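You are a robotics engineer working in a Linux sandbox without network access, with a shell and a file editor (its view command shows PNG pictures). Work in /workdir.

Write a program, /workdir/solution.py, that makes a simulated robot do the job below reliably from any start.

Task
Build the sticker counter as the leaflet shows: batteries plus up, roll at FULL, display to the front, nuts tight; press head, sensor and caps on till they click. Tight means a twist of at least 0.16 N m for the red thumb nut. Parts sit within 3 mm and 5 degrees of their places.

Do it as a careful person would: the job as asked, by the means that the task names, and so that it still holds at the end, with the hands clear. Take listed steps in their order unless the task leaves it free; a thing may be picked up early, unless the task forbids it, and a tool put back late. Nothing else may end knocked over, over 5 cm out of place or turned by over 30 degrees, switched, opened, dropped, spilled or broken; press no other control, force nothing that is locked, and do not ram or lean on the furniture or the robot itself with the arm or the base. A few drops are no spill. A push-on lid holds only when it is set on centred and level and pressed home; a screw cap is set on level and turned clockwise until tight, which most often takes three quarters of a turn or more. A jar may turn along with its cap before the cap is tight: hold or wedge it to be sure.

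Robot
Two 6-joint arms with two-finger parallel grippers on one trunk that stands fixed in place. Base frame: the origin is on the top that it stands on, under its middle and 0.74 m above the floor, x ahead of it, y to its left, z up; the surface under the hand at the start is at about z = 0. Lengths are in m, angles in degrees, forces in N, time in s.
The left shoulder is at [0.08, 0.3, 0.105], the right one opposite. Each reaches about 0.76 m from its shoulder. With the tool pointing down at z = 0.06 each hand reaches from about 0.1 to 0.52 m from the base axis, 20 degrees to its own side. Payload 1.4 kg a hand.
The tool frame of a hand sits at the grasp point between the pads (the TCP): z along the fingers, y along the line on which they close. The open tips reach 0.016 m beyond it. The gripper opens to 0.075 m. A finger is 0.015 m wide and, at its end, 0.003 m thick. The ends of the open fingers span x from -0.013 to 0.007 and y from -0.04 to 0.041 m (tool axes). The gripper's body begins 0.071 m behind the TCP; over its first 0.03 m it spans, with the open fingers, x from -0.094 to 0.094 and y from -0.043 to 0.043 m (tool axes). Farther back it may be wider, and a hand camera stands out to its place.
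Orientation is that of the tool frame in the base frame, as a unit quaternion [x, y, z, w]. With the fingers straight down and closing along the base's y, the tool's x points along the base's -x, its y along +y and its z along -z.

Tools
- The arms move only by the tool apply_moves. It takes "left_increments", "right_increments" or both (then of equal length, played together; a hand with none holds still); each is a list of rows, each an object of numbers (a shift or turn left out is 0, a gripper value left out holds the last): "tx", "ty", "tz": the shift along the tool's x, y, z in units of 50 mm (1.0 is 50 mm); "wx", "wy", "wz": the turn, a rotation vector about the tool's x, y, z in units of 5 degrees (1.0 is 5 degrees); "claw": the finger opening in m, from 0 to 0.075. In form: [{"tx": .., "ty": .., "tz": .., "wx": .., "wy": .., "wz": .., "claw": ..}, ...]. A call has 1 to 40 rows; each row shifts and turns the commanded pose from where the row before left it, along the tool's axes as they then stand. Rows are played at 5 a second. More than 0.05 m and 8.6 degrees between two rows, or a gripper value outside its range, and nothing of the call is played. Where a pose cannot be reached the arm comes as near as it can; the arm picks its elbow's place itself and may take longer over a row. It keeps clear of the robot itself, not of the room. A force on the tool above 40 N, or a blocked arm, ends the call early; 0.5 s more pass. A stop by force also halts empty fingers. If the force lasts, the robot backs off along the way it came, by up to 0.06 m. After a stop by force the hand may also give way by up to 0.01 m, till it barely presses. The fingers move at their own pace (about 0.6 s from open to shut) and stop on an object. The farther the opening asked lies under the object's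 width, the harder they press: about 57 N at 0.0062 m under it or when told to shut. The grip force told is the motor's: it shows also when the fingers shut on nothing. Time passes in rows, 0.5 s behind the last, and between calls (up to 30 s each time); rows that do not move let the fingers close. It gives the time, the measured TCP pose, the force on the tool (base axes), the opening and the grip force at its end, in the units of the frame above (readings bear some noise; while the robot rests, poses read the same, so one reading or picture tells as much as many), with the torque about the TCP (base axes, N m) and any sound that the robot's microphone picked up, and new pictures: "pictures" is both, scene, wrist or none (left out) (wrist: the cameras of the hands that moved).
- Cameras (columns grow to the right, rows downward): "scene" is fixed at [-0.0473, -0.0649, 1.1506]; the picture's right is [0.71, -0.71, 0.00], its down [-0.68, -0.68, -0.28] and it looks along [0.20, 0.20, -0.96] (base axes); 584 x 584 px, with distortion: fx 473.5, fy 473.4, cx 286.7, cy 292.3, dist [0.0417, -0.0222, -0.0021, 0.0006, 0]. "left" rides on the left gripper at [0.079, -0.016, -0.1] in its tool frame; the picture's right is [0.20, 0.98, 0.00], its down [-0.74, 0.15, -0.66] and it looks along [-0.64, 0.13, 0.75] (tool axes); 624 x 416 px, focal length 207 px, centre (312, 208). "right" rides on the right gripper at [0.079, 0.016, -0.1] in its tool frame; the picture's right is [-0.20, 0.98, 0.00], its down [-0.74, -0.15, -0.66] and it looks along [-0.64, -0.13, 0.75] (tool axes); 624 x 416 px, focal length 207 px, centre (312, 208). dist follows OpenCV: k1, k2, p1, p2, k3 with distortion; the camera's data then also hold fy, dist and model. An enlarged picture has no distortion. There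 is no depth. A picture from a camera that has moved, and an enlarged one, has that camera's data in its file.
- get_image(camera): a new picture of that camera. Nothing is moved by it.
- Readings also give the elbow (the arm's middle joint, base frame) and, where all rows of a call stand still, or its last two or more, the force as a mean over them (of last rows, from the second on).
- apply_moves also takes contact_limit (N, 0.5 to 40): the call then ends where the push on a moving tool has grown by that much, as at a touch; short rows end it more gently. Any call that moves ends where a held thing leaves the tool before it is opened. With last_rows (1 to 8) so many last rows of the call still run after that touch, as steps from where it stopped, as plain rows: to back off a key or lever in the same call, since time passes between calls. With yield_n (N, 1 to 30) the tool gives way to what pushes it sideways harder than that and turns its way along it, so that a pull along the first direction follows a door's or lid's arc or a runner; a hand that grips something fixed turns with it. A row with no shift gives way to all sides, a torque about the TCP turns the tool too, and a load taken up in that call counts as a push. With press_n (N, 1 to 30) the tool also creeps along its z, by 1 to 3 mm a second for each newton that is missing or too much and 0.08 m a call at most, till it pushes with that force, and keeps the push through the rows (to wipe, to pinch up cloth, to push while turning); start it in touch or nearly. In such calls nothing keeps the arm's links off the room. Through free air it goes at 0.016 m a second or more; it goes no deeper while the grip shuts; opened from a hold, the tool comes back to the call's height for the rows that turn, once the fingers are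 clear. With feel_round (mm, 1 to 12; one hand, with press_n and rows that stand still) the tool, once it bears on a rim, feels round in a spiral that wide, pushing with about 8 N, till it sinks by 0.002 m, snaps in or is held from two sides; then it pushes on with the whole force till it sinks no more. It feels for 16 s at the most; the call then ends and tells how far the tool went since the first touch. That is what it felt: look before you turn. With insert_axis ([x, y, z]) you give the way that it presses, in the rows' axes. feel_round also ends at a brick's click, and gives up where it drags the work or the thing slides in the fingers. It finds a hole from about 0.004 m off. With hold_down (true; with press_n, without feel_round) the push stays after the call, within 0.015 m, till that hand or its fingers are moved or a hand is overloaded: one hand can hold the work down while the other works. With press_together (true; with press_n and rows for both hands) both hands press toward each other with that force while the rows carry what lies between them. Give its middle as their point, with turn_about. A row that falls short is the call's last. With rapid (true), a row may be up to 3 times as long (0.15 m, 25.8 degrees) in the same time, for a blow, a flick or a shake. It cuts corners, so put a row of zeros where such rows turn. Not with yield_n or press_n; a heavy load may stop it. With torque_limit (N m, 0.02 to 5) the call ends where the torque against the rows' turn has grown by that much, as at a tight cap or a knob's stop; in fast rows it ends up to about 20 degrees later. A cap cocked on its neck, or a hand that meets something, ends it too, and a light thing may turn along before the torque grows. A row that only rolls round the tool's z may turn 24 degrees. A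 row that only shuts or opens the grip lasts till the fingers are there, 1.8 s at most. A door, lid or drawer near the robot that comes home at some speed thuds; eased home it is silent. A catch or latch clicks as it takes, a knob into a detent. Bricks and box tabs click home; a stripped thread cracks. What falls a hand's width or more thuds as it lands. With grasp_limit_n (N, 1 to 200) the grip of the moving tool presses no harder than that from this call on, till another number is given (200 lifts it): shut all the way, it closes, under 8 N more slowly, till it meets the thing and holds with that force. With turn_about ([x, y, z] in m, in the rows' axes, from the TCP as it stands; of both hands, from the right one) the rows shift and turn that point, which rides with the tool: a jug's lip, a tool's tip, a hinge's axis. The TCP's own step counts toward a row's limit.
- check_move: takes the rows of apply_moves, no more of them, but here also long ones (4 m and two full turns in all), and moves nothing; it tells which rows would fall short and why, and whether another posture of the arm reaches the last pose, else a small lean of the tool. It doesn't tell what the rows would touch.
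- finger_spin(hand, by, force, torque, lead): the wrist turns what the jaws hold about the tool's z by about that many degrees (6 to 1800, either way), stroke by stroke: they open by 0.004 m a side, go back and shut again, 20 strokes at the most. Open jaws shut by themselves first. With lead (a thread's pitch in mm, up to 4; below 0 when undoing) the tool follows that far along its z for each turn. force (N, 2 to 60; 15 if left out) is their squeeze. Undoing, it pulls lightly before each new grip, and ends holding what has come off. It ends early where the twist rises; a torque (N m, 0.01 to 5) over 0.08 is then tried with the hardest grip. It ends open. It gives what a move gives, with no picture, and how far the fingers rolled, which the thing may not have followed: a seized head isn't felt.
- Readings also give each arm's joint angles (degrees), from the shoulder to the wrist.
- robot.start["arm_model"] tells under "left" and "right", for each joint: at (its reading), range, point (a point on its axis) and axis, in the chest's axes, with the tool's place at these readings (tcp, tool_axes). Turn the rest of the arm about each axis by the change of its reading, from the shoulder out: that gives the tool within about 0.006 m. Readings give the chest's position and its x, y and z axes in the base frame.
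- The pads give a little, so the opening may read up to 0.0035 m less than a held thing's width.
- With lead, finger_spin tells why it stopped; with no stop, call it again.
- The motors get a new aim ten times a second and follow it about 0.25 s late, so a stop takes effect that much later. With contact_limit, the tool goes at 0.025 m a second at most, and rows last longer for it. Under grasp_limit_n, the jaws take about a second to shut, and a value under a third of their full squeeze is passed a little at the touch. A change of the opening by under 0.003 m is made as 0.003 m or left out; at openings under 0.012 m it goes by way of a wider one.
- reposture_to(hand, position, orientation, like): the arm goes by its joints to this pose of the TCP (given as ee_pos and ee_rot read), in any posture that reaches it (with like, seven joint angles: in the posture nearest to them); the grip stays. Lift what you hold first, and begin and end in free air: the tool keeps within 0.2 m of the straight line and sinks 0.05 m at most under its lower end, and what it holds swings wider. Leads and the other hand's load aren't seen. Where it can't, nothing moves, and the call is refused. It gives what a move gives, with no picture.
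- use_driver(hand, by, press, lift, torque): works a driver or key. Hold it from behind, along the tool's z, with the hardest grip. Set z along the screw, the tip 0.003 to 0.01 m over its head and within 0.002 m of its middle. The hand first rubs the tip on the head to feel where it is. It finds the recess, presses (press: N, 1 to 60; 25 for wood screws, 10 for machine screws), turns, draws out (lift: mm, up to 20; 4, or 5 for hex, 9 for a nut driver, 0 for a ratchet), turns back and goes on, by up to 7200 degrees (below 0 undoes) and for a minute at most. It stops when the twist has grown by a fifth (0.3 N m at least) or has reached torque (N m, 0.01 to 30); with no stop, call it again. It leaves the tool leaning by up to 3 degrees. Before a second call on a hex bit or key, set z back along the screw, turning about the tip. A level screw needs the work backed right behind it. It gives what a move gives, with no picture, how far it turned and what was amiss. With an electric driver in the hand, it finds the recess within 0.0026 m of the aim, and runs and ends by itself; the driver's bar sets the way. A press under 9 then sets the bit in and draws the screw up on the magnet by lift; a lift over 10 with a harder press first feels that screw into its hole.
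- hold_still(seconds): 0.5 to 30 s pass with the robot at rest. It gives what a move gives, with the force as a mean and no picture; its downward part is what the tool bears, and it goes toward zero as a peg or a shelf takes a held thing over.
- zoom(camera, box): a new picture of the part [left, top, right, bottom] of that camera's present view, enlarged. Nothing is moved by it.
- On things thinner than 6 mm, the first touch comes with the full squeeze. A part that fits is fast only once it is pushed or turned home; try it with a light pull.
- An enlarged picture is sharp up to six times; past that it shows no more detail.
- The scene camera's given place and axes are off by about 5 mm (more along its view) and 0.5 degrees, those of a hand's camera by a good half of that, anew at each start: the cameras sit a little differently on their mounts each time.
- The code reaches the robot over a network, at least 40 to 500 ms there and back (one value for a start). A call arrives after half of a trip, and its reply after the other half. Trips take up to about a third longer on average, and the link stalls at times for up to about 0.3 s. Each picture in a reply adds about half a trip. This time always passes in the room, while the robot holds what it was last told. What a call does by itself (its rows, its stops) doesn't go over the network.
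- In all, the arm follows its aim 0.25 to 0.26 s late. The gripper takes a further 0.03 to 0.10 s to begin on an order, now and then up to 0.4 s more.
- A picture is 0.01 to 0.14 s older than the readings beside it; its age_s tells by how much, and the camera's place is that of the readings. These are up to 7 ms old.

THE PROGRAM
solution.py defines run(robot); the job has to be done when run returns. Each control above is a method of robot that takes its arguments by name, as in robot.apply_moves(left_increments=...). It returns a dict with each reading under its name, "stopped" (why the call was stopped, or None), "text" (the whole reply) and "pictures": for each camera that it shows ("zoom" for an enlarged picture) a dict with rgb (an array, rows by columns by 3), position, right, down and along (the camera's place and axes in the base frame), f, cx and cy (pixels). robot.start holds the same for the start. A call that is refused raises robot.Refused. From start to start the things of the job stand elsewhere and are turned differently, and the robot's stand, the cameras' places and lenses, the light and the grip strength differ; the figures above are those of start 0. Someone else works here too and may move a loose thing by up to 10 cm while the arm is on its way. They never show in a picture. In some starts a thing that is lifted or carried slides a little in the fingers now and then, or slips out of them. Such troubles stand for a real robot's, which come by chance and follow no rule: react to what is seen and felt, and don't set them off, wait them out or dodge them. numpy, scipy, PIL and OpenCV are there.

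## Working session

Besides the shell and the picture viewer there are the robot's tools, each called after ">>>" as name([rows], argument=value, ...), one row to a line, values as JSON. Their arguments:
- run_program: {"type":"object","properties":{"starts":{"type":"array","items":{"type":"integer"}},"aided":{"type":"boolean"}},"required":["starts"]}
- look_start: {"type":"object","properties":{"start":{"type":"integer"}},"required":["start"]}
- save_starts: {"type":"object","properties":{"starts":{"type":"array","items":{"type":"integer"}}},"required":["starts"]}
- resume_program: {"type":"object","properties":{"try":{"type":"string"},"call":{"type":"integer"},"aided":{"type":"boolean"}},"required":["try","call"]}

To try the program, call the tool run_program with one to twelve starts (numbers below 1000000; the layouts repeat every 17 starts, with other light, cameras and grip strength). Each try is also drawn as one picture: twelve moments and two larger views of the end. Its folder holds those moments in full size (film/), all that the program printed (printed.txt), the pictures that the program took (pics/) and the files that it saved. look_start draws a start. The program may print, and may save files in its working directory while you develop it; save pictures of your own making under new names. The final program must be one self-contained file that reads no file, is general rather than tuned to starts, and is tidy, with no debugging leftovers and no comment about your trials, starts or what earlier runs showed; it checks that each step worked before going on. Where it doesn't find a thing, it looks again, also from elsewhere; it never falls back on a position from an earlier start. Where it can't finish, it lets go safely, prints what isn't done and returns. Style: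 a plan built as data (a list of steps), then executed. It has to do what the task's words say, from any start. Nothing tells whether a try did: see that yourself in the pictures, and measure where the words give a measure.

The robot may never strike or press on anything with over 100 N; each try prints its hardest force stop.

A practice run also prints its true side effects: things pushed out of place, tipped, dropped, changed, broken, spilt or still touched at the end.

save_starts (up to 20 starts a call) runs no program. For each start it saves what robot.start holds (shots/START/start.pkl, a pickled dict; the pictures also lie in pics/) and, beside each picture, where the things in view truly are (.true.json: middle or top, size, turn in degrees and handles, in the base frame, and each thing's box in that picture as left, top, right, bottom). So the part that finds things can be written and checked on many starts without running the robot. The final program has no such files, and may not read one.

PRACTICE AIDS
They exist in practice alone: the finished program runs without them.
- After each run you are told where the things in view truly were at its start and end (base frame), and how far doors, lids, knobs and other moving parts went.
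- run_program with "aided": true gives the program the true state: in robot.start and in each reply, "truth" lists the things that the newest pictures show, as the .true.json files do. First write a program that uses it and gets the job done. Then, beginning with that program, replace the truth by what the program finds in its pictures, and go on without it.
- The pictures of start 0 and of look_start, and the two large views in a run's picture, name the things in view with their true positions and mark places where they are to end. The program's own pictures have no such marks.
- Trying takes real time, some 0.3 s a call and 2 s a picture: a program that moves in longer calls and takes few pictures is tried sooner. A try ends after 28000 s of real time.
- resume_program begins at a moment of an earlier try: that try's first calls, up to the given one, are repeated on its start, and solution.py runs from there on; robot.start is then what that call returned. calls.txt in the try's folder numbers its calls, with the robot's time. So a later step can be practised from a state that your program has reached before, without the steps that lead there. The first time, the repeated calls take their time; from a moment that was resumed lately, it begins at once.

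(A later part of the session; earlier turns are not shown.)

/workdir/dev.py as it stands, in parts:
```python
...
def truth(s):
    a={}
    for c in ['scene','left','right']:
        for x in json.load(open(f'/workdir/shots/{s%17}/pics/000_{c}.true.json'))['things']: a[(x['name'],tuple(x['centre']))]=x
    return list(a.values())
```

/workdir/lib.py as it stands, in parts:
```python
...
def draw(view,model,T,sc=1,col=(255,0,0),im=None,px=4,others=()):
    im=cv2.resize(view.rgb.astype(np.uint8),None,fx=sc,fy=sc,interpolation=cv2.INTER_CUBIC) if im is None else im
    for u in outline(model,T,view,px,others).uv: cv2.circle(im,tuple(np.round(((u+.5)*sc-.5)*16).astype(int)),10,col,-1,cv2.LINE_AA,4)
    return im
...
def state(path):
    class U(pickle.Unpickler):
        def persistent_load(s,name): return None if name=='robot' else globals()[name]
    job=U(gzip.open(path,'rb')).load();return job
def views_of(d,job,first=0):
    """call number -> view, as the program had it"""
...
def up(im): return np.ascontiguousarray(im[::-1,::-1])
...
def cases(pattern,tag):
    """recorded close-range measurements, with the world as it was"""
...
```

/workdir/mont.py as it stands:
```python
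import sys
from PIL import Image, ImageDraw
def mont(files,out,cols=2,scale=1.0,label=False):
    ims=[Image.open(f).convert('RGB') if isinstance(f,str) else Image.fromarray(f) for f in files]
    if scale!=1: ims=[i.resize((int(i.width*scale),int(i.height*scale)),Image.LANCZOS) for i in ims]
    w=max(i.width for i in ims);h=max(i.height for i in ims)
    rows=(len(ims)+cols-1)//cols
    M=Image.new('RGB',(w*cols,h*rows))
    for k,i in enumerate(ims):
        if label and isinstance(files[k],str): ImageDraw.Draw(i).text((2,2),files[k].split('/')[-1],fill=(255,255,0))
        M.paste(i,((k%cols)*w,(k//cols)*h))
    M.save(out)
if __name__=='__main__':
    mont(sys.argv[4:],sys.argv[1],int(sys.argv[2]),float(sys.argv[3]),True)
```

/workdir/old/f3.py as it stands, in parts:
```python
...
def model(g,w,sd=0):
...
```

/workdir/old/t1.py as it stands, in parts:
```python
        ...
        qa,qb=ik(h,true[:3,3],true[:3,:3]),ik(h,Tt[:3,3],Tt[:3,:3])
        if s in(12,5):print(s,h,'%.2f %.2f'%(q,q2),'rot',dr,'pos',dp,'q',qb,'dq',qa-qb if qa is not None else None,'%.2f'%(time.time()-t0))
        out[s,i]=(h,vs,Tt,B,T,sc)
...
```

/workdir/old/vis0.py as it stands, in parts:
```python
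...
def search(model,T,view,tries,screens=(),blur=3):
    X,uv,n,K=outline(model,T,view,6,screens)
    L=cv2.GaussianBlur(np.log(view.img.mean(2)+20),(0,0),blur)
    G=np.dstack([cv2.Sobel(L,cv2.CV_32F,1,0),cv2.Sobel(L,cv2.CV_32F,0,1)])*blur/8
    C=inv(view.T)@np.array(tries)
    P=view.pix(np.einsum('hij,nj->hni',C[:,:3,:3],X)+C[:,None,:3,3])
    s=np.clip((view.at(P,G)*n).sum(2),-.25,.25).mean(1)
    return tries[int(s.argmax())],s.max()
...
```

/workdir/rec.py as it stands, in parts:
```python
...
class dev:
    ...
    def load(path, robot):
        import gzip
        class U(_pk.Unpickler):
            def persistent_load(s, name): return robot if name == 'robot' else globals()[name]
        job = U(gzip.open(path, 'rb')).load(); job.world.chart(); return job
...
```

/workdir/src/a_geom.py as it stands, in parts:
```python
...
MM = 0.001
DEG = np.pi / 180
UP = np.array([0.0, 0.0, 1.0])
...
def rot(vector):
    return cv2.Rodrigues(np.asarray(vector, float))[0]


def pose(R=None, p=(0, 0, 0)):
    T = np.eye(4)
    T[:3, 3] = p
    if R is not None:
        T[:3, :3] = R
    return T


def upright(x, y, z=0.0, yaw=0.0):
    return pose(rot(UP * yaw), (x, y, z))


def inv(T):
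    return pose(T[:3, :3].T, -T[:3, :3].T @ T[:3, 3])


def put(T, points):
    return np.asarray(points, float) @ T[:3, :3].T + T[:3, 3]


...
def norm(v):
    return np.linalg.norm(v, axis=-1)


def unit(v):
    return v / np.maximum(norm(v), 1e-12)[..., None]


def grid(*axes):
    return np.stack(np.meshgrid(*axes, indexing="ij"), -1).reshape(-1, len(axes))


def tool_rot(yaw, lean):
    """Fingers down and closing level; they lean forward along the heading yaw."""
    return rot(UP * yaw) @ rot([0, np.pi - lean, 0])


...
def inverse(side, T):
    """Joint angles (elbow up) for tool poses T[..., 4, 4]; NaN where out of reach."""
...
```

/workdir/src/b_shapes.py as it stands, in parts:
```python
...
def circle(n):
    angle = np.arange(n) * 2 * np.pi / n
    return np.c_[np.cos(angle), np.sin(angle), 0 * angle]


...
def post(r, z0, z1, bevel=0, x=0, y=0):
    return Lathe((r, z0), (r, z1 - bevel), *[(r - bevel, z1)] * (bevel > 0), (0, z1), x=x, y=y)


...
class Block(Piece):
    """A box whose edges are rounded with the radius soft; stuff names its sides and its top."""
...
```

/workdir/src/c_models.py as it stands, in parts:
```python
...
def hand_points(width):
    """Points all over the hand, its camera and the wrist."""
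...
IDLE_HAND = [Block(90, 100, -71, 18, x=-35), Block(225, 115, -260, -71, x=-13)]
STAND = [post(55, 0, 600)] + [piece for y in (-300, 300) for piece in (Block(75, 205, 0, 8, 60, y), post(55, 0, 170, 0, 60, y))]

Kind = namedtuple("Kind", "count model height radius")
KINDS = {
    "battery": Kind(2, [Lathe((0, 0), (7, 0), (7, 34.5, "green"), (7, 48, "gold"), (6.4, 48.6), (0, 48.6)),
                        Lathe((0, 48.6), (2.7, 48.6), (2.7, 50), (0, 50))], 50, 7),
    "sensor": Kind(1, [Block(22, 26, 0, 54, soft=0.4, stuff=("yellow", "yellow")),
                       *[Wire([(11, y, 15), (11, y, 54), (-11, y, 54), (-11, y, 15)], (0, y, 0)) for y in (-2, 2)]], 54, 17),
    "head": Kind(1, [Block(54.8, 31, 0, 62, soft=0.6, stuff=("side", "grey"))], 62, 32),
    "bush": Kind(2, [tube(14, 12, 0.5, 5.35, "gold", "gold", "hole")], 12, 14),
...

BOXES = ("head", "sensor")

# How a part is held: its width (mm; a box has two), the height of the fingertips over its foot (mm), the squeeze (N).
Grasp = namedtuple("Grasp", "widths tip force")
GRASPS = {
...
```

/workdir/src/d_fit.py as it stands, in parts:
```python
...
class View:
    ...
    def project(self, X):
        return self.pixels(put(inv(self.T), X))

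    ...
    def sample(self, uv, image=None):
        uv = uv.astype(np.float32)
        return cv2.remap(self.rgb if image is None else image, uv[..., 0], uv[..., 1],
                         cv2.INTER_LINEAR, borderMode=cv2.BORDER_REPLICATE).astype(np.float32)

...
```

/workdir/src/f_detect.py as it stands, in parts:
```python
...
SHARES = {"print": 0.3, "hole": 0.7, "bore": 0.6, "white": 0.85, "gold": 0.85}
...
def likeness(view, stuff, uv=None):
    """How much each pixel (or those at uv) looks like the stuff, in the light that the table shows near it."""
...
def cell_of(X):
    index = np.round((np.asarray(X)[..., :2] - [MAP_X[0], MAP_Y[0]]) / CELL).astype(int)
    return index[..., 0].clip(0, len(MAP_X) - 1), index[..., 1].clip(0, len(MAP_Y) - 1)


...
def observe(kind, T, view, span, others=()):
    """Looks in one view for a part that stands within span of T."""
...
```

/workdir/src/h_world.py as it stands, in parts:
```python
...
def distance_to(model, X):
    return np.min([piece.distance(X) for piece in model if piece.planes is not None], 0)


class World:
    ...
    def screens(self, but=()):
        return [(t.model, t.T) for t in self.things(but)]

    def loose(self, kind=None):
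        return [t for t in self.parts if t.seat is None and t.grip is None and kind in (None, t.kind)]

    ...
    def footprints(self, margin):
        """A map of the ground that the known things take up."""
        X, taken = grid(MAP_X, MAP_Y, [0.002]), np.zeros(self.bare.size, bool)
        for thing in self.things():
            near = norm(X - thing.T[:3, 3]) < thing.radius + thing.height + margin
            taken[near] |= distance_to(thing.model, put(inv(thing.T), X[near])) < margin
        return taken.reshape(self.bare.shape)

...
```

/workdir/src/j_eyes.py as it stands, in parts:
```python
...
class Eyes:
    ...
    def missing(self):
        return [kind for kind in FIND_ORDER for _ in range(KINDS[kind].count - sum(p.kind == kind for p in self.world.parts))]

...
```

```bash
cd /workdir && cat > t.py <<'E'
from lib import *
import re
c=pickle.load(open('runs/018_start1/chk.pkl','rb'))
w=World()
rows=[]
for d,z,yaw,lean,n,r in c:
    T=pose(tool_rot(yaw*DEG,lean*DEG),(.06+d,.3,z))
    ok='every row' in r['text']
    X=put(T,hand_points(.046))
    gap=distance_to(STAND,X).min()
    q=inverse('left',T)
    m=re.search(r'row ([\d, ]+) \(',r['text'])
    short=[int(x) for x in m.group(1).split(',')] if m else []
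    rows.append((d,z,yaw,lean,ok,gap/MM,q/DEG,short,n,r['text']))
for d in sorted({r[0] for r in rows}):
  for z in (.012,.04):
    print('d',d,'z',z)
    for yaw in (0,30,60,90,110):
        print('  %4d'%yaw,' '.join('%3d:%s%4.0f'%(r[3],'OK' if r[4] else '--' if r[8] in r[7] else '~~',r[5]) for r in rows if r[:3]==(d,z,yaw)))
E
python3 t.py
```

```text
d 0.085 z 0.012
     0  15:-- -43   0:-- -41  -7:-- -43 -15:-- -37 -25:-- -19 -35:--   1
    30  15:-- -47   0:-- -47  -7:-- -46 -15:-- -48 -25:OK -32 -35:OK -11
    60  15:-- -36   0:~~ -26  -7:~~ -19 -15:~~ -17 -25:~~ -17 -35:OK -16
    90  15:-- -28   0:-- -28  -7:-- -28 -15:-- -26 -25:~~ -23 -35:~~ -16
   110  15:-- -33   0:-- -33  -7:-- -33 -15:-- -33 -25:~~ -33 -35:~~ -33
d 0.085 z 0.04
     0  15:-- -42   0:-- -41  -7:-- -35 -15:-- -24 -25:-- -13 -35:--   1
    30  15:-- -46   0:-- -46  -7:OK -37 -15:OK -29 -25:OK -16 -35:OK  -6
    60  15:-- -36   0:-- -26  -7:-- -19 -15:~~ -17 -25:~~ -17 -35:~~  -9
    90  15:-- -28   0:-- -28  -7:-- -28 -15:-- -26 -25:-- -23 -35:-- -16
   110  15:-- -33   0:-- -33  -7:-- -33 -15:-- -33 -25:-- -33 -35:-- -33
d 0.1 z 0.012
     0  15:-- -43   0:-- -42  -7:-- -36 -15:-- -24 -25:--  -5 -35:OK  16
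    30  15:-- -41   0:-- -39  -7:-- -41 -15:OK -34 -25:OK -17 -35:OK   3
    60  15:-- -23   0:~~ -11  -7:~~  -5 -15:OK  -4 -25:OK  -4 -35:OK  -1
    90  15:-- -13   0:-- -13  -7:-- -13 -15:-- -12 -25:~~  -9 -35:~~  -4
   110  15:-- -19   0:-- -19  -7:-- -19 -15:-- -19 -25:~~ -19 -35:~~ -19
d 0.1 z 0.04
     0  15:-- -43   0:-- -42  -7:-- -35 -15:-- -24 -25:--  -5 -35:OK  16
    30  15:-- -39   0:OK -39  -7:OK -35 -15:OK -24 -25:OK -13 -35:OK   3
    60  15:-- -23   0:-- -11  -7:--  -5 -15:OK  -4 -25:OK  -4 -35:OK  -1
    90  15:-- -13   0:-- -13  -7:-- -13 -15:-- -12 -25:--  -9 -35:--  -4
   110  15:-- -19   0:-- -19  -7:-- -19 -15:-- -19 -25:-- -19 -35:-- -19
d 0.115 z 0.012
     0  15:-- -43   0:-- -33  -7:-- -23 -15:--  -9 -25:--  10 -35:OK  30
    30  15:-- -33   0:OK -33  -7:OK -29 -15:OK -19 -25:OK  -2 -35:OK  17
    60  15:-- -10   0:OK   3  -7:OK   9 -15:OK   9 -25:OK   9 -35:OK  14
    90  15:--   2   0:--   2  -7:--   2 -15:--   3 -25:OK   5 -35:OK   9
   110  15:--  -5   0:--  -5  -7:--  -5 -15:--  -5 -25:~~  -5 -35:~~  -5
d 0.115 z 0.04
     0  15:-- -43   0:-- -33  -7:-- -23 -15:--  -9 -25:OK  10 -35:OK  30
    30  15:OK -33   0:OK -33  -7:OK -29 -15:OK -19 -25:OK  -2 -35:OK  17
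    60  15:--  -9   0:OK   3  -7:OK   9 -15:OK   9 -25:OK   9 -35:OK  14
    90  15:--   2   0:--   2  -7:--   2 -15:--   3 -25:OK   5 -35:OK   9
   110  15:--  -5   0:--  -5  -7:--  -5 -15:--  -5 -25:--  -5 -35:--  -5
d 0.135 z 0.012
     0  15:-- -38   0:-- -14  -7:--  -4 -15:--  10 -25:OK  29 -35:OK  50
    30  15:OK -23   0:OK -17  -7:OK -10 -15:OK   1 -25:OK  18 -35:OK  37
    60  15:OK   8   0:OK  23  -7:OK  26 -15:OK  26 -25:OK  27 -35:OK  34
    90  15:OK  22   0:OK  22  -7:OK  22 -15:OK  23 -25:OK  24 -35:OK  27
   110  15:OK  14   0:OK  14  -7:OK  14 -15:OK  14 -25:OK  14 -35:OK   5
d 0.135 z 0.04
     0  15:-- -38   0:-- -14  -7:--  -4 -15:OK  10 -25:OK  29 -35:OK  50
    30  15:OK -23   0:OK -17  -7:OK -10 -15:OK   1 -25:OK  18 -35:OK  37
    60  15:OK  10   0:OK  23  -7:OK  26 -15:OK  26 -25:OK  27 -35:OK  34
    90  15:OK  22   0:OK  22  -7:OK  22 -15:OK  23 -25:OK  24 -35:OK  27
   110  15:OK  14   0:OK  14  -7:OK  14 -15:OK  14 -25:OK  14 -35:OK  14
d 0.16 z 0.012
     0  15:-- -16   0:--  10  -7:OK  21 -15:OK  35 -25:OK  54 -35:OK  75
    30  15:OK  -8   0:OK   6  -7:OK  14 -15:OK  26 -25:OK  43 -35:OK  62
    60  15:OK  31   0:OK  48  -7:OK  48 -15:OK  48 -25:OK  51 -35:OK  59
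    90  15:OK  47   0:OK  47  -7:OK  47 -15:OK  47 -25:OK  49 -35:OK  51
   110  15:OK  37   0:OK  37  -7:OK  37 -15:OK  37 -25:OK  35 -35:OK  30
d 0.16 z 0.04
     0  15:-- -16   0:OK  10  -7:OK  21 -15:OK  35 -25:OK  54 -35:OK  75
    30  15:OK  -8   0:OK   6  -7:OK  14 -15:OK  26 -25:OK  43 -35:OK  62
    60  15:OK  33   0:OK  48  -7:OK  48 -15:OK  48 -25:OK  51 -35:OK  59
    90  15:OK  47   0:OK  47  -7:OK  47 -15:OK  47 -25:OK  49 -35:OK  51
   110  15:OK  37   0:OK  37  -7:OK  37 -15:OK  37 -25:OK  37 -35:OK  37
```

```bash
cd /workdir && sed -n '140,175p' runs/017_start21/notes.txt | cut -c1-200; sed -n '150,180p' runs/017_start26/notes.txt | cut -c1-200; python3 - <<'E'
import pickle
for r,rng in (('21',range(172,180)),('26',range(174,178))):
    st,log=pickle.load(open(f'runs/017_start{r}/rec.pkl','rb'))
    for i in rng:
        if i<len(log):
            n,kw,x=log[i]
            print(r,i+1,n,{k:(len(v) if isinstance(v,list) else v) for k,v in kw.items()},x.get('t'),x.get('stopped'),x.get('heard'),x.get('left_width'),x.get('right_width'))
E
```

```text
[146]    over 73.6 [ 0.5 -0.1] tilt [-0.3 -0. ] F [-0.3  0.5 -0.2] w 30.4
[149]    in hand sup 0.76 n 230 [ 0.1  0.   0.1  0.  -0.1  0.1] 9
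[149]    base sup 0.76 n 323 [-0.2  0.8 -0.2 -3.3  1.4  3.1]
[155]    settled 5 [0.6 0.4 0.7] bias [-0.   0.6  2.5]
[155]    over 47.4 [ 1.  -0.5] tilt [-0.6 -0.1] F [ 0.1  1.2 -0.3] w 30.4
[156]    stopped at 36.9 [ 1.5 -0.9] tilt [-0.7 -0.2] F [-1.9 -1.3 -0.3] w 30.4
[157]     heard snap
[157]     right {'press_n': 28}  F [-0.7 -0.2 25.3]
[163]    placed sup 0.84 n 229 col 0.94 [-0.9 -1.3 -0.2]
[163] state 4 cpu 79 mem 245
[163] BUSH 1
[163]    direct left 3.9 [  5. -15. -15.]
[163]    route 0 short -11.0 ends 36.0 40.0 least 36.0
[164]    route 0 short -2.8 ends 40.0 27.8 least 27.8
[166]    hover 0.81 sup 0.70 [ 1.3 -0.6 -0.8] [-0.2  0.3 -0. ]
[170]    settled 2 [-0.7  0.  -0.8] bias [-0.5 -0.  -0.3]
[171]    gripped 26.1 moved [-0.1 -0.  -0.1] F [-0.1  0.5 -0.9]
[172]    route 2 short -2.0 ends 40.0 7.3 least 7.3
[175]    in hand sup 0.76 n 222 [-0.1  0.4  0.   0.   0.1 -0.3] 9
[175]    base sup 0.67 n 432 [-0.  -0.1  0.1  3.  -0.7  0.6]
[176]    settled 0 [ 0.2 -0.4 -0.7] bias [ 0.2 -0.3 -0.1]
[176]    over 103.2 [-0.3 -0.4] tilt [-0.1  0.3] F [ 0.3 -0.5  0. ] w 26.1
[179]    in hand sup 0.81 n 222 [-0.   0.1  0.   0.   0.  -0. ] 9
[179]    base sup 0.44 n 363 [-0.1 -1.2 -0.9  3.  -0.4 -0.5]
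[179] SETBACK the base is not where it was [362.7  93.9  87.6]
[179] state 34 cpu 81 mem 245
[179]    route 2 short -0.2 ends -0.2 40.0 least -0.2
[180]     left {} stopped in row 10 (left hand): the held thing left the tool; the commanded pose is now the measured one F [-1.   0.7  0. ]
[180] Traceback (most recent call last):
  File "solution.py", line 1732, in run
    job.do(step)
    ~~~~~~^^^^^^
  File "solution.py", line 1713, in do
    self.bring(step)
    ~~~~~~~~~~^^^^^^
  File "solution.py", line 1707, in bring
[160]    stopped at 36.4 [-1.  -0.2] tilt [0.5 0.1] F [-0.6  1.6  0.7] w 30.4
[161]     heard snap
[161]     right {'press_n': 28}  F [ 0.4  4.5 27.7]
[167]    placed sup 0.83 n 245 col 0.95 [-0.4 -0.1  0. ]
[167] state 4 cpu 73 mem 251
[167] BUSH 1
[167]    direct right 3.8 [ 0. 75. 90.]
[167]    route 2 short -1.1 ends 36.4 27.5 least 26.1
[169]    hover 0.68 sup 0.75 [-0.7  1.5  3.9] [0.6 0.4 0. ]
[174]    settled 3 [-0.1 -0.6 -1.1] bias [-0.5  0.  -0.8]
[175]    gripped 26.7 moved [ 0.6 -0.6 -0.3] F [-0.9 -0.5  0. ]
[176]    route 2 short -2.0 ends 37.8 7.2 least 7.2
[177]     right {} stopped in row 1 (right hand): the held thing left the tool; the commanded pose is now the measured one F [0.9 2.3 0.5]
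[177] SETBACK the bush slipped out of the fingers [148.6  28.1  43.5]
[177] state 34 cpu 76 mem 251
[177]    look at [148.6  28.1  20. ] right
[177]    route 0 short -1.4 ends 36.9 26.3 least 26.3
[180]    look at [148.6  28.1  20. ] right
[180]    route 0 short -2.0 ends 25.6 40.0 least 25.6
[183]    look at [148.6  28.1  20. ] right
[183]    route 0 short -8.9 ends 40.0 38.6 least 33.9
[186]    found bush [146.   29.9] 0.72
[186]    direct right 3.8 [ 0. 75. 90.]
[186]    route 0 short -2.5 ends 36.4 27.5 least 27.5
[188]    hover 0.69 sup 0.75 [-1.5 -1.6  4.4] [0.7 0.4 0. ]
[193]    settled 3 [-0.1  0.1 -1.2] bias [ 0.8  0.5 -1.1]
[194]    gripped 26.2 moved [ 0.5  0.4 -0.8] F [-0.4  0.6  0.6]
[195]    route 2 short -2.0 ends 37.6 7.5 least 7.5
[198]    in hand sup 0.80 n 234 [-0.3 -0.6 -0.  -1.2  0.  -0.6] 9
[198]    base sup 0.72 n 305 [ 0.1 -0.2  0.  -1.5  0.1  1.9]
[200]    settled 1 [-0.5 -0.7 -1. ] bias [-0.9 -1.  -0.6]
21 173 apply_moves {'left_increments': 12} 310.3 None None 0.0261 0.0
21 174 get_image {'camera': 'left'} None None None None None
21 175 zoom {'camera': 'left', 'box': 4} None None None None None
21 176 apply_moves {'left_increments': 1} 312.0 None None 0.0261 0.0
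21 177 apply_moves {'left_increments': 8, 'contact_limit': 5} 314.2 None None 0.0261 0.0
21 178 get_image {'camera': 'left'} None None None None None
21 179 zoom {'camera': 'left', 'box': 4} None None None None None
21 180 apply_moves {'left_increments': 10} 319.0 stopped in row 10 (left hand): the held thing left the tool; the commanded pose is now the measured one None 0.0059 0.0
26 175 apply_moves {'right_increments': 3, 'grasp_limit_n': 30} 287.4 None None 0.0 0.0267
26 176 apply_moves {'right_increments': 3} 288.6 None None 0.0 0.0279
26 177 apply_moves {'right_increments': 16} 289.8 stopped in row 1 (right hand): the held thing left the tool; the commanded pose is now the measured one None 0.0 0.0006
26 178 apply_moves {'right_increments': 5} 291.9 None None 0.0 0.0006
```

```bash
cd /workdir && python3 st.py 017 hand,base,psup,pz; grep -n "BATTERY 2" -A75 runs/017_start19/notes.txt | grep "over\|stopped at\|seen\|felt\|pushed\|in hand\|SETB" | cut -c1-120 | head -60
```

```text
battery pecks 12101e21221113232440 hand 0.38/0.73/0.77/0.85 base 0.57/0.67/0.7/0.77 psup 0.6/0.74/0.77/0.82 pz 0.7/1.1/1.4/2.2
sensor pecks 1121111111 hand 0.6/0.63/0.68/0.77 base 0.33/0.63/0.7/0.78 psup 0.63/0.66/0.7/0.77 pz -0.5/-0.38/-0.2/2
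head pecks 1111102111 hand 0.73/0.75/0.76/0.82 base 0.69/0.72/0.76/0.79 psup 0.67/0.72/0.78/0.85 pz -0.5/-0.2/0/0.6
bush pecks 1110110111111111111 hand 0.69/0.76/0.78/0.83 base 0.44/0.65/0.71/0.8 psup 0.62/0.63/0.65/0.77 pz -1.7/-1.3/-0.7/0.1
platter pecks 11111110011101111 hand 0.63/0.63/0.68/0.73 base 0.64/0.68/0.72/0.83 psup 0.3/0.65/0.68/0.71 pz -5.7/-0.42/0.05/2.2
roll pecks 1111111 hand 0.7/0.76/0.77/0.8 base 0.68/0.68/0.74/0.82 psup 0.75/0.8/0.81/0.83 pz -3.6/-0.63/0.2/0.6
core pecks 1111111 hand 0.61/0.65/0.67/0.73 base 0.48/0.59/0.67/0.83 psup 0.29/0.66/0.75/0.78 pz -5/-2/-1.2/-0.7
flange pecks 11111111111111 hand 0.56/0.65/0.7/0.77 base 0.65/0.67/0.73/0.83 psup 0.5/0.71/0.75/0.81 pz -12/-2/-1.3/-0.1
nut pecks 11216234113121 hand 0.39/0.43/0.51/0.57 base 0.54/0.62/0.68/0.82 psup 0.13/0.43/0.49/0.58 pz -0.6/1.8/5.6/11.7
roller pecks 111111141120110200111 hand 0.53/0.68/0.74/0.78 base 0.48/0.57/0.69/0.78 psup 0.64/0.7/0.74/0.78 pz -0.1/0.32/0.9/2.6
cap pecks 111113111111111211112 hand 0.5/0.56/0.63/0.75 base 0.32/0.56/0.67/0.83 psup 0.54/0.63/0.66/0.68 pz -9.4/0.085/0.5/2.5
99-[87]    hover 0.95 sup 0.66 [ 1.   1.  -0.6] [-0.2 -0.1 -0. ]
103-[97]    in hand sup 0.73 n 341 [ 0.4 -0.1  0.1  0.8  0.1 -0.5] 9
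105-[100]    in hand sup 0.74 n 337 [-0.1 -0.4 -0.   0.   0.  -0.1] 9
108-[106]    over 47.9 [-0.  -0.7] tilt [0.2 0.1] F [-1.  -0.7  0.1] w 13.3
109-[107]    stopped at 47.1 [ 0.2 -1.3] tilt [0.2 0.2] F [0.2 0.5 0.3] w 13.3
110-[109]    in hand sup 0.72 n 339 [-0.  -0.  -0.   0.1  0.  -0.1] 9
112-[109]    seen 47.4 [-0.5 -0.7] tilt [0.2 0.3] F [0.2 0.5 0.3] w 13.3
113-[112]    in hand sup 0.73 n 339 [-0.  0. -0.  0.  0. -0.] 9
116-[112]    over 48.9 [0.  0.2] tilt [0.1 0.1] F [0.7 1.  0.4] w 13.3
117-[113]    stopped at 47.4 [-0.8 -0.4] tilt [0.2 0.2] F [-1.  -0.9  0.6] w 13.3
118-[115]    in hand sup 0.73 n 353 [-0.   0.  -0.  -0.1 -0.   0.1] 9
120-[115]    seen 47.7 [-0.8 -0.7] tilt [0.2 0.2] F [-1.  -0.9  0.6] w 13.3
122-[116]    over 48.1 [-0.2 -0.1] tilt [ 0.2 -0. ] F [-0.9 -1.  -0.7] w 13.3
123-[117]    stopped at 48.2 [-0.3 -0.5] tilt [ 0.2 -0. ] F [-1.  -2.1 -0.5] w 13.3
124-[119]    in hand sup 0.74 n 340 [-0.  -0.  -0.   0.1  0.  -0.1] 9
126-[119]    seen 48.4 [-0.3 -0.1] tilt [ 0.2 -0. ] F [-1.  -2.1 -0.5] w 13.3
128-[120]    over 48.4 [-0.3 -0. ] tilt [ 0.2 -0. ] F [-0.6 -1.4 -1. ] w 13.3
129-[121]    stopped at 47.9 [-0.1 -0.4] tilt [0.1 0.1] F [-1.4 -1.  -0.3] w 13.3
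130-[123]    in hand sup 0.73 n 340 [-0. -0. -0. -0. -0.  0.] 9
132-[123]    seen 47.7 [-0.2 -0.4] tilt [0.1 0.2] F [-1.4 -1.  -0.3] w 13.3
134-[127]    felt to 45.6 [-0.8  3.4] tilt [-2.2  1.7] F [ 0.3 -0.9  5.9] w 13.3
136-[134]    over 46.5 [-1.7  2.1] tilt [ 1.7 -1.9] F [0.7 1.2 1.5] w 13.3
137-[135]    stopped at 46.5 [-0.7  2.2] tilt [ 1.1 -2.2] F [-0.6 -0.4 -1.5] w 13.3
138-[137]    in hand sup 0.38 n 367 [-0.1 -4.5 -0.   2.   0.2 -1.9] 30
140-[137]    seen 49.0 [-1.2  1.4] tilt [ 5.5 -2. ] F [-0.6 -0.4 -1.5] w 13.3
142-[144]    over 48.9 [0.6 2.8] tilt [-0.5 -2.3] F [0.  2.  2.9] w 13.3
143-[145]    stopped at 49.3 [2.5 1.8] tilt [-1.1 -2.2] F [-0.5 -0.5  0.3] w 13.3
144-[147]    in hand sup 0.41 n 362 [-0.2 -4.1 -0.  -1.8 -0.1  0.7] 30
146-[147]    seen 47.9 [-2.8  1.9] tilt [ 3.1 -2. ] F [-0.5 -0.5  0.3] w 13.3
148-[153]    over 48.2 [0.6 1.9] tilt [-1.2 -2.5] F [1.2 1.  1.8] w 13.3
149-[154]    stopped at 48.8 [1.6 0.4] tilt [-1.5 -2.3] F [-0.6 -1.4 -0.2] w 13.3
150-[156]    in hand sup 0.75 n 346 [ 0.1 -3.4  0.  -0.7 -0.  -0.4] 9
152-[156]    seen 48.7 [-1.2  0.5] tilt [ 2.2 -2.3] F [-0.6 -1.4 -0.2] w 13.3
154-[163]    over 46.9 [-0.1  0.5] tilt [ 0.3 -0.5] F [ 0.7  0.2 -0.5] w 13.3
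155-[164]    stopped at 37.6 [-0.1  0.7] tilt [ 0.  -0.6] F [ 0.7 -0.6  0.2] w 13.3
156-[166]    in hand sup 0.70 n 344 [ 0.7 -1.1  0.3 -0.4 -0.2  0.1] 9
158-[166]    seen 37.2 [0.4 0.5] tilt [ 1.1 -1.4] F [ 0.7 -0.6  0.2] w 13.3
160-[169]    pushed to 36.8 [0.1 0.2] tilt [ 1.1 -1.7] F [-0.6 -3.2  1.5] w 13.3
162-[176]    over 39.1 [ 0.6 -0.1] tilt [-0.3 -0. ] F [ 1.2  1.9 -1.1] w 13.3
163-[177]    stopped at 39.1 [0.9 0.3] tilt [-0.3 -0. ] F [-1.2 -1.5 -0.1] w 13.3
164-[179]    in hand sup 0.72 n 347 [-0.2  0.4 -0.1  0.2  0.1 -0.2] 9
166-[179]    seen 39.0 [ 1.3 -0.1] tilt [-0.7  0.3] F [-1.2 -1.5 -0.1] w 13.3
168-[186]    over 39.8 [0.6 1. ] tilt [-0.8 -0.6] F [0.8 1.7 1.2] w 13.3
169-[187]    stopped at 40.8 [1.2 0.3] tilt [-0.8 -0.6] F [-0.1 -2.1 -0.6] w 13.3
170-[189]    in hand sup 0.71 n 347 [-0.4  0.6 -0.1  0.2  0.1 -0.1] 9
```

```bash
cd /workdir && sed -n 28,85p runs/017_start24/notes.txt | grep -v route | cut -c1-150; cat mont.py | head -30; grep -n "HEAD" -A12 runs/017_start17/notes.txt | grep "hover\|in hand"; ls runs/017_start17/s01*
```

```text
[40]    found flange [ 397.1 -190.8] 0.91
[40]    found flange [ 286.3 -205.8] 0.90
[40]    found roll [314.2 355.3] 0.77
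[40]    found head [ 423.7 -366.3] 0.60
[40]    found sensor [393.9 115.6] 0.79
[40]    found nut [415.7 177.3] 0.63
[40]    found nut [468.6 156.5] 0.57
[40]    found battery [ 493.9 -210.4] 0.95
[40]    found battery [ 121.5 -138.3] 0.90
[40]    found core [432.5  41.3] 0.82
[40]    found bush [289.5 210.4] 0.88
[40]    found bush [284.8 158.6] 0.85
[40]    found cap [ 209.9 -202.7] 0.93
[40]    found cap [ 408.9 -451. ] 0.93
[40]    found cap [ 209.4 -158.9] 0.89
[40]    found roller [469.  -80.8] 0.83
[40]    found roller [ 191.5 -264.1] 0.80
[40]    found roller [ 178.3 -397.3] 0.74
[40]    look at [ 423.7 -366.3   31. ] right
[43]    inspect head [ 423.7 -366.3] 0.60 -> 0.37 [-4.3 -0.8]
[43]    look at [468.6 156.5   6.5] left
[47]    inspect nut [468.6 156.5] 0.57 -> 0.53 [ 1.8 -1.2]
[47]    look at [452.5 627.5  20. ] left
[50]    look at [ 52.5 -10.   20. ] None
[50]    look at [120.  662.5  20. ] None
[50]    look at [ 467.5 -400.    20. ] right
[54]    look at [302.5 605.   20. ] left
[58]    look at [452.5 747.5  20. ] left
[61]    look at [  40.  -552.5   20. ] None
[61]    look at [ 627.5 -197.5   20. ] right
[65]    look at [ 42.5 725.   20. ] None
[65]    look at [ 505. -550.   20.] None
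[65]    look at [547.5 220.   20. ] left
[69]    look at [ 242.5 -552.5   20. ] None
[69]    look at [ 137.5 -557.5   20. ] None
[69]    look at [ 357.5 -555.    20. ] None
[69]    look at [ 607.5 -550.    20. ] right
[73] state 0 cpu 189 mem 340
[73] BATTERY 1
[73]    direct right 2.0 [ 0. 45. 60.]
[75]    hover 0.99 sup 0.74 [1.6 4.7 2.4] [ 0.7 -0.3 -0. ]
[78]    settled 1 [-0.   0.2 -0.8] bias [0.4 1.1 0.6]
import sys
from PIL import Image, ImageDraw
def mont(files,out,cols=2,scale=1.0,label=False):
    ims=[Image.open(f).convert('RGB') if isinstance(f,str) else Image.fromarray(f) for f in files]
    if scale!=1: ims=[i.resize((int(i.width*scale),int(i.height*scale)),Image.LANCZOS) for i in ims]
    w=max(i.width for i in ims);h=max(i.height for i in ims)
    rows=(len(ims)+cols-1)//cols
    M=Image.new('RGB',(w*cols,h*rows))
    for k,i in enumerate(ims):
        if label and isinstance(files[k],str): ImageDraw.Draw(i).text((2,2),files[k].split('/')[-1],fill=(255,255,0))
        M.paste(i,((k%cols)*w,(k//cols)*h))
    M.save(out)
if __name__=='__main__':
    mont(sys.argv[4:],sys.argv[1],int(sys.argv[2]),float(sys.argv[3]),True)
146-[166]    hover 0.44 sup 0.46 [ 1.6  0.6 -2.7] [ 0.4 -0.1 -0.5]
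150-[173]    in hand sup 0.76 n 275 [-0.  -1.  -0.1 -2.2 -0.  -5.1] 30
154-[178]    in hand sup 0.81 n 275 [ 0.  -0.   0.   0.1 -0.  -0.1] 9
runs/017_start17/s0105_011.jpg
runs/017_start17/s0115_012.jpg
runs/017_start17/s0115_013.jpg
runs/017_start17/s0118_014.jpg
runs/017_start17/s0118_015.jpg
runs/017_start17/s0127_016.jpg
runs/017_start17/s0127_017.jpg
runs/017_start17/s0130_018.jpg
runs/017_start17/s0130_019.jpg
runs/017_start17/s0136_020.jpg
runs/017_start17/s0139_021.jpg
runs/017_start17/s0149_022.jpg
runs/017_start17/s0149_023.jpg
runs/017_start17/s0152_024.jpg
runs/017_start17/s0152_025.jpg
runs/017_start17/s0163_026.jpg
runs/017_start17/s0166_027.jpg
runs/017_start17/s0173_028.jpg
runs/017_start17/s0173_029.jpg
runs/017_start17/s0178_030.jpg
runs/017_start17/s0178_031.jpg
runs/017_start17/s0187_032.jpg
runs/017_start17/s0189_033.jpg
runs/017_start17/s0199_034.jpg
runs/017_start17/s0199_035.jpg
```

```bash
cd /workdir && cat > t.py <<'E'
from lib import *
ims=[]
for c,job in cases('017_*','hover'):
    if c['part'] is None or c['part'].kind!='head': continue
    v=c['get']()[-1];p=c['part']
    s=observe('head',p.T,v,.01,job.world.screens([p]))
    print(c['id'],'%.2f %.2f'%(s.score,s.fit.support),(s.fit.T-p.T)[:3,3]/MM,put(inv(p.T),v.T[:3,3])/MM)
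    ims.append(up(draw(v,p.model,s.fit.T)))
mont(ims[:9],'v/a.png',3,.75)
E
python3 t.py
```

```text
17:166 0.58 0.62 [1.13 0.04 0.32] [ 16.89 -94.21 175.12]
18:132 0.61 0.56 [3.48 0.53 0.91] [  20.86 -124.48  132.24]
18:146 0.85 0.73 [-1.25  0.66  2.12] [ 18.74 -86.22 184.63]
19:288 0.53 0.46 [ 1.9   0.86 -0.51] [ -12.29 -113.33  159.8 ]
21:136 0.63 0.67 [ 1.6   2.18 -0.66] [ 97.92 -11.   183.95]
22:148 0.88 0.67 [ 3.03 -0.28 -0.38] [-94.66 -14.46 182.25]
25:178 0.67 0.55 [ 1.94 -3.88 -0.08] [ 16.39 123.5  155.56]
25:191 0.93 0.68 [ 1.   -0.32  0.99] [ 81.83 -14.01 198.64]
26:141 0.83 0.69 [-2.9  -2.46  0.64] [ 74.81 -17.03 189.52]
29:155 0.59 0.51 [ 2.44  0.17 -2.02] [-18.55 -94.08 179.17]
33:154 0.81 0.66 [-0.74  1.61 -0.36] [-12.63 -94.93 173.75]
```

View /workdir/v/a.png

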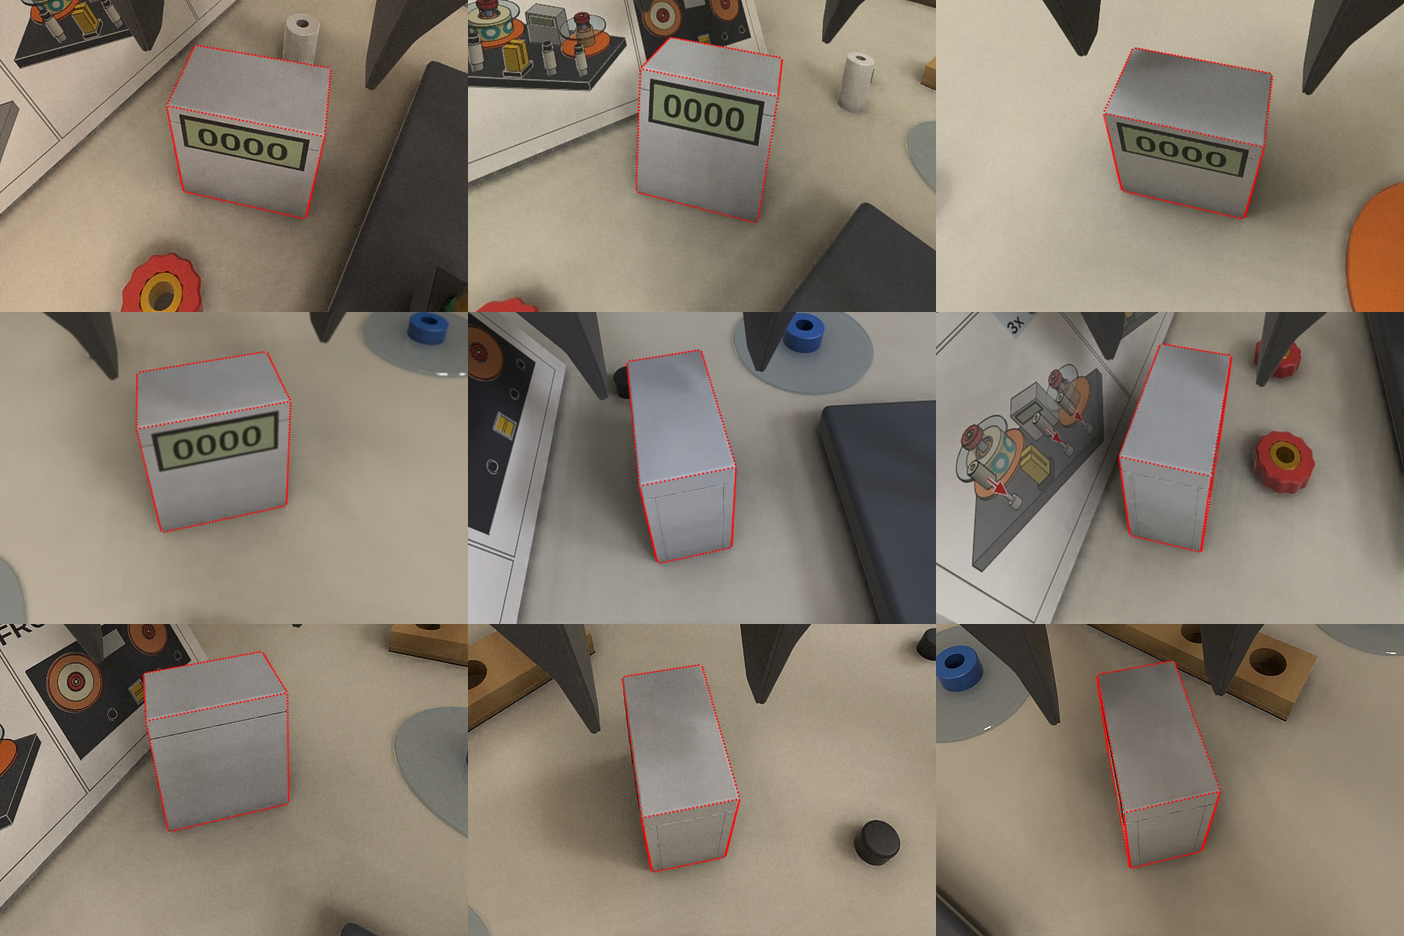

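```bash
cd /workdir && cat > t.py <<'E'
from lib import *
ims=[]
for c,job in cases('017_*','hover'):
    if c['part'] is None or c['part'].kind!='head' or c['id'] not in('17:166','18:132','18:146','19:288'): continue
    v=c['get']()[-1];p=c['part']
    s=observe('head',p.T,v,.01,job.world.screens([p]))
    xs=np.arange(-30,30,.125);zs=np.arange(64,30,-.125)
    X=np.array([[[x,-15.5,z] for x in xs] for z in zs])*MM
    im=v.sample(v.project(put(s.fit.T,X)));ims.append(np.uint8(im))
    g=im.mean(2);col=g[(zs<54)&(zs>44)].mean(0);row=g[:,abs(xs)<20].mean(1)
    d=np.gradient(col);e=np.gradient(row)
    print(xs[:60+20][d[:80].argmin()] if 0 else xs[30:90][d[30:90].argmin()],xs[-90:-30][d[-90:-30].argmax()],zs[25:90][e[25:90].argmin()],zs[150:][e[150:].argmax()],
      xs[30:110][d[30:110].argmax()],xs[-110:-30][d[-110:-30].argmin()],zs[40:90][e[40:90].argmax()],zs[150:][e[150:].argmin()])
mont(ims,'v/a.png',2,1)
E
python3 t.py
```

```text
-23.0 22.875 58.625 38.125 -21.25 21.0 56.125 39.625
-23.0 22.875 58.625 38.375 -21.125 21.0 56.375 40.0
-23.125 22.875 58.5 37.875 -21.375 21.0 56.0 39.375
-22.875 22.75 58.5 38.5 -21.125 21.125 56.5 39.75
```

```bash
cd /workdir && cat > t.py <<'E'
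from lib import *
ims=[]
for s,name in ((25,'roller'),(33,'battery'),(24,'head'),(18,'battery')):
    d='runs/017_start%d'%s;job=state(d+'/state00.pkl');w=job.world
    V,log=views_of(d,job);V={k:v for k,v in V.items() if k<=job.calls}
    tr=[x for x in truth(s) if name in x['name']]
    print(s,[(x['name'],x['centre']) for x in tr],[(p.T[:2,3]/MM).round() for p in w.loose(name)],job.missing())
    m=np.dstack([w.bare*200]*3).astype(np.uint8);m[w.footprints(0.)]=(0,160,0)
    for x in tr: i,j=cell_of(np.array(x['centre']));cv2.circle(m,(int(j),int(i)),7,(255,0,0),1)
    ims.append(up(m))
mont(ims,'v/a.png',2,1)
E
python3 t.py
```

```text
25 [('white guide roller', [0.549, -0.594, 0.018]), ('white guide roller', [0.09, -0.636, 0.018]), ('white guide roller', [0.511, -0.293, 0.018])] [array([ 549., -596.]), array([  85., -640.])] ['roller']
33 [('green battery', [0.294, -0.232, 0.025]), ('green battery', [0.261, -0.445, 0.025])] [array([ 262., -447.])] ['battery']
24 [] [] ['head']
18 [('green battery', [0.615, -0.138, 0.025]), ('green battery', [0.111, -0.118, 0.025])] [array([ 110., -120.]), array([ 612., -140.])] []
```

View /workdir/v/a.png

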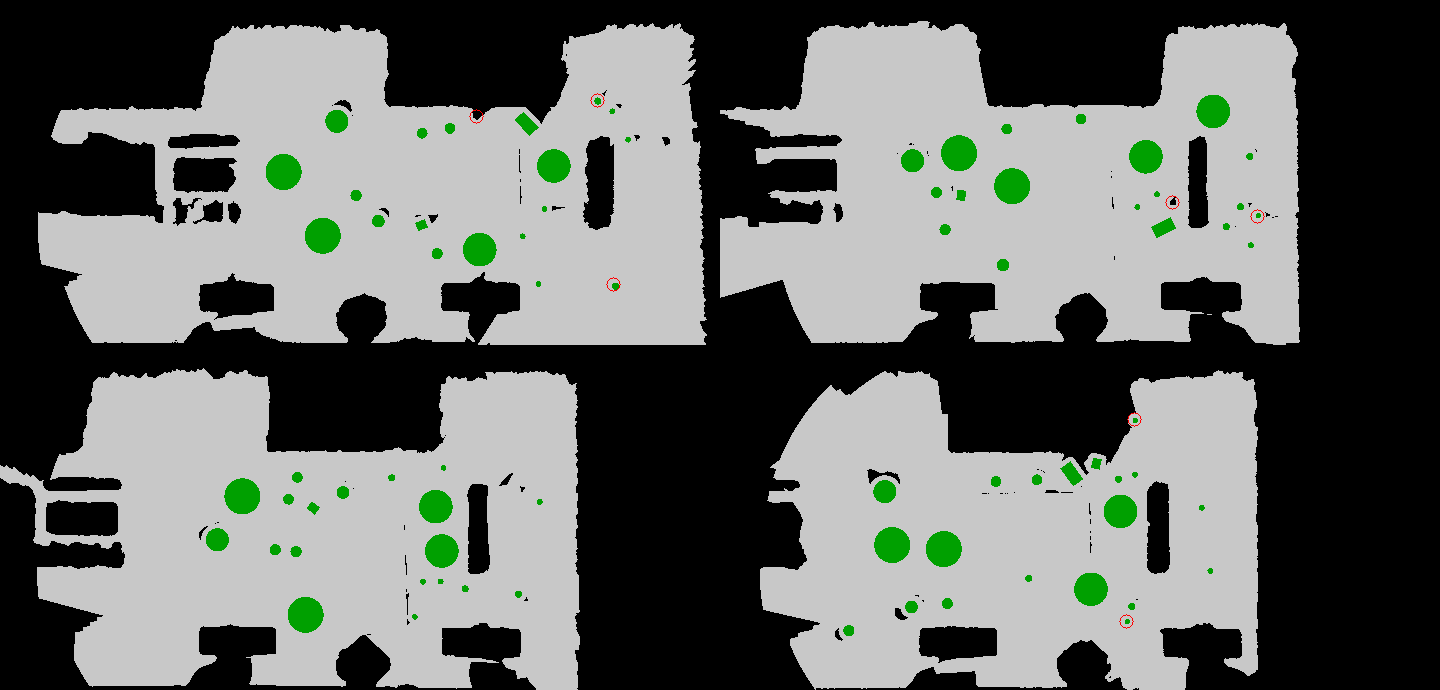

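```bash
cd /workdir && cp -r src old/src_018 && python3 - <<'E'
import re
def sub(f,a,b,n=1):
    s=open('src/'+f).read(); assert s.count(a)>=1,(f,a); open('src/'+f,'w').write(s.replace(a,b) if n==0 else s.replace(a,b,n))
sub('a_geom.py','''def tool_rot(yaw, lean):''','''def turn_onto(a, b):
    """The rotation vector that turns the direction a onto b."""
    return unit(np.cross(a, b)) * np.arctan2(norm(np.cross(a, b)), a @ b)


def tool_rot(yaw, lean):''')
sub('c_models.py','''STAND = [post(55, 0, 600)] + [piece for y in (-300, 300) for piece in (Block(75, 205, 0, 8, 60, y), post(55, 0, 170, 0, 60, y))]''',
'''STAND = [post(55, 0, 600)] + [piece for y in (-300, 300) for piece in (Block(75, 205, 0, 8, 60, y), post(67, 0, 170, 0, 60, y))]''')
sub('c_models.py','''    "head": Kind(1, [Block(54.8, 31, 0, 62, soft=0.6, stuff=("side", "grey"))], 62, 32),''',
'''    "head": Kind(1, [Block(54.8, 31, 0, 62, soft=0.6, stuff=("side", "grey")),
                     Block(45.8, 1, 38.3, 58.5, y=-15.4, stuff=("display", "display"))], 62, 32),''')
sub('c_models.py','''BOXES = ("head", "sensor")
''','''BOXES = ("head", "sensor")
DISCS = ("platter", "flange")
TUBES = ("bush", "roll", "core", "roller")  # alike at both ends
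''')
open('src/c_models.py','a').write('''

def half_size(kind):
    body = KINDS[kind]
    return body.model[0].half if kind in BOXES else np.array([body.radius, body.radius, body.height / 2]) * MM


def middle_of(kind, T):
    return put(T, UP * half_size(kind)[2])


def stands(T):
    return T[2, 2] > 0.97


def underside(kind, T):
    """The height of the lowest point of a part at T."""
    reach = abs(T[2, :3]) * half_size(kind)
    return middle_of(kind, T)[2] - (reach.sum() if kind in BOXES else norm(reach[:2]) + reach[2])


def settled(kind, T, place):
    """The pose that a part falls into from the attitude T, with its middle over a place."""
    half, up = half_size(kind), T[2, :3]
    faces = np.diag(np.sign(up)) if kind in BOXES else np.array([unit(up * [1, 1, 0])] * 2 + [UP * np.sign(up[2])])
    k = (faces @ up / half).argmax()
    R = rot(turn_onto(T[:3, :3] @ faces[k], UP)) @ T[:3, :3]
    return pose(R, place + half[k] * UP - half[2] * R[:, 2])


def rests(kind, place, tipped, step):
    """The poses in which a part can stand over a place and, if tipped, lie there; their headings are step degrees apart."""
    turns = [(0, 0, 0)]
    if tipped and kind not in DISCS:
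        turns += [(0, 90, 0), (180, 0, 0), (90, 0, 0), (0, -90, 0), (-90, 0, 0)][:1 if kind in TUBES else {"sensor": 3, "head": 5}.get(kind, 2)]
    for turn in turns:
        R = rot(np.multiply(turn, DEG))
        for yaw in np.arange(0, 360, step) * DEG if kind in BOXES or abs(R[2, 2]) < 0.5 else [0]:
            yield settled(kind, pose(rot(UP * yaw) @ R), place)
''')
E
cat > t.py <<'E'
from lib import *
ims=[]
SHARES['display']=.6
for c,job in cases('017_*','hover'):
    if c['part'] is None or c['part'].kind!='head': continue
    v=c['get']()[-1];p=c['part']
    s=observe('head',p.T,v,.01,job.world.screens([p]))
    s2=observe('head',p.T@upright(0,0,0,np.pi),v,.01,job.world.screens([p]))
    X=put(s.fit.T,grid(np.linspace(-22,22,20),[-15.5],np.linspace(39,58,10))*MM)
    print(c['id'],'%.2f %.2f'%(s.score,s.fit.support),'%.2f %.2f'%(s2.score,s2.fit.support),(s.fit.T-p.T)[:3,3]/MM,put(inv(p.T),v.T[:3,3])/MM,likeness(v,'display',v.project(X)[None]).mean())
    ims.append(up(draw(v,p.model,s.fit.T)))
mont(ims[:6],'v/a.png',3,.75)
print([ (k,len(list(rests(k,np.zeros(3),True,15)))) for k in KINDS])
print(list(rests('battery',np.zeros(3),True,180)))
E
python3 t.py
```

```text
17:166 0.54 0.64 0.58 0.62 [1.1  0.19 0.22] [ 16.89 -94.21 175.12] 0.5473456
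18:132 0.67 0.62 0.61 0.56 [3.7  0.41 0.79] [  20.86 -124.48  132.24] 0.6130354
18:146 0.93 0.74 0.85 0.73 [-1.27  0.69  2.02] [ 18.74 -86.22 184.63] 0.7076595
19:288 0.63 0.53 0.53 0.46 [ 2.01  0.63 -0.76] [ -12.29 -113.33  159.8 ] 0.71776307
21:136 0.03 0.66 0.64 0.66 [ 1.6   2.15 -0.72] [ 97.92 -11.   183.95] 2.221772e-17
22:148 0.05 0.69 0.89 0.66 [ 3.11 -0.27 -0.37] [-94.66 -14.46 182.25] 0.0009929241
25:178 0.67 0.55 0.02 0.38 [ 1.94 -3.88 -0.08] [ 16.39 123.5  155.56] 9.242295e-18
25:191 0.20 0.67 0.90 0.68 [ 1.05 -0.33  1.06] [ 81.83 -14.01 198.64] 2.0617977e-05
26:141 0.45 0.70 0.84 0.67 [-2.88 -2.53  0.53] [ 74.81 -17.03 189.52] 0.39754236
29:155 0.81 0.61 0.59 0.51 [ 2.43  0.09 -2.01] [-18.55 -94.08 179.17] 0.732066
33:154 0.82 0.68 0.81 0.66 [-0.66  1.57 -0.57] [-12.63 -94.93 173.75] 0.6895749
[('battery', 26), ('sensor', 96), ('head', 144), ('bush', 25), ('platter', 1), ('roll', 25), ('core', 25), ('flange', 1), ('nut', 26), ('roller', 25), ('cap', 26)]
[array([[1., 0., 0., 0.],
       [0., 1., 0., 0.],
       [0., 0., 1., 0.],
       [0., 0., 0., 1.]]), array([[ 0.  ,  0.  ,  1.  , -0.03],
       [ 0.  ,  1.  ,  0.  ,  0.  ],
       [-1.  ,  0.  ,  0.  ,  0.01],
       [ 0.  ,  0.  ,  0.  ,  1.  ]]), array([[-0.  , -0.  , -1.  ,  0.03],
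       [ 0.  , -1.  ,  0.  , -0.  ],
       [-1.  ,  0.  ,  0.  ,  0.01],
       [ 0.  ,  0.  ,  0.  ,  1.  ]]), array([[ 1.  ,  0.  ,  0.  ,  0.  ],
       [ 0.  , -1.  , -0.  ,  0.  ],
       [ 0.  ,  0.  , -1.  ,  0.05],
       [ 0.  ,  0.  ,  0.  ,  1.  ]])]
```

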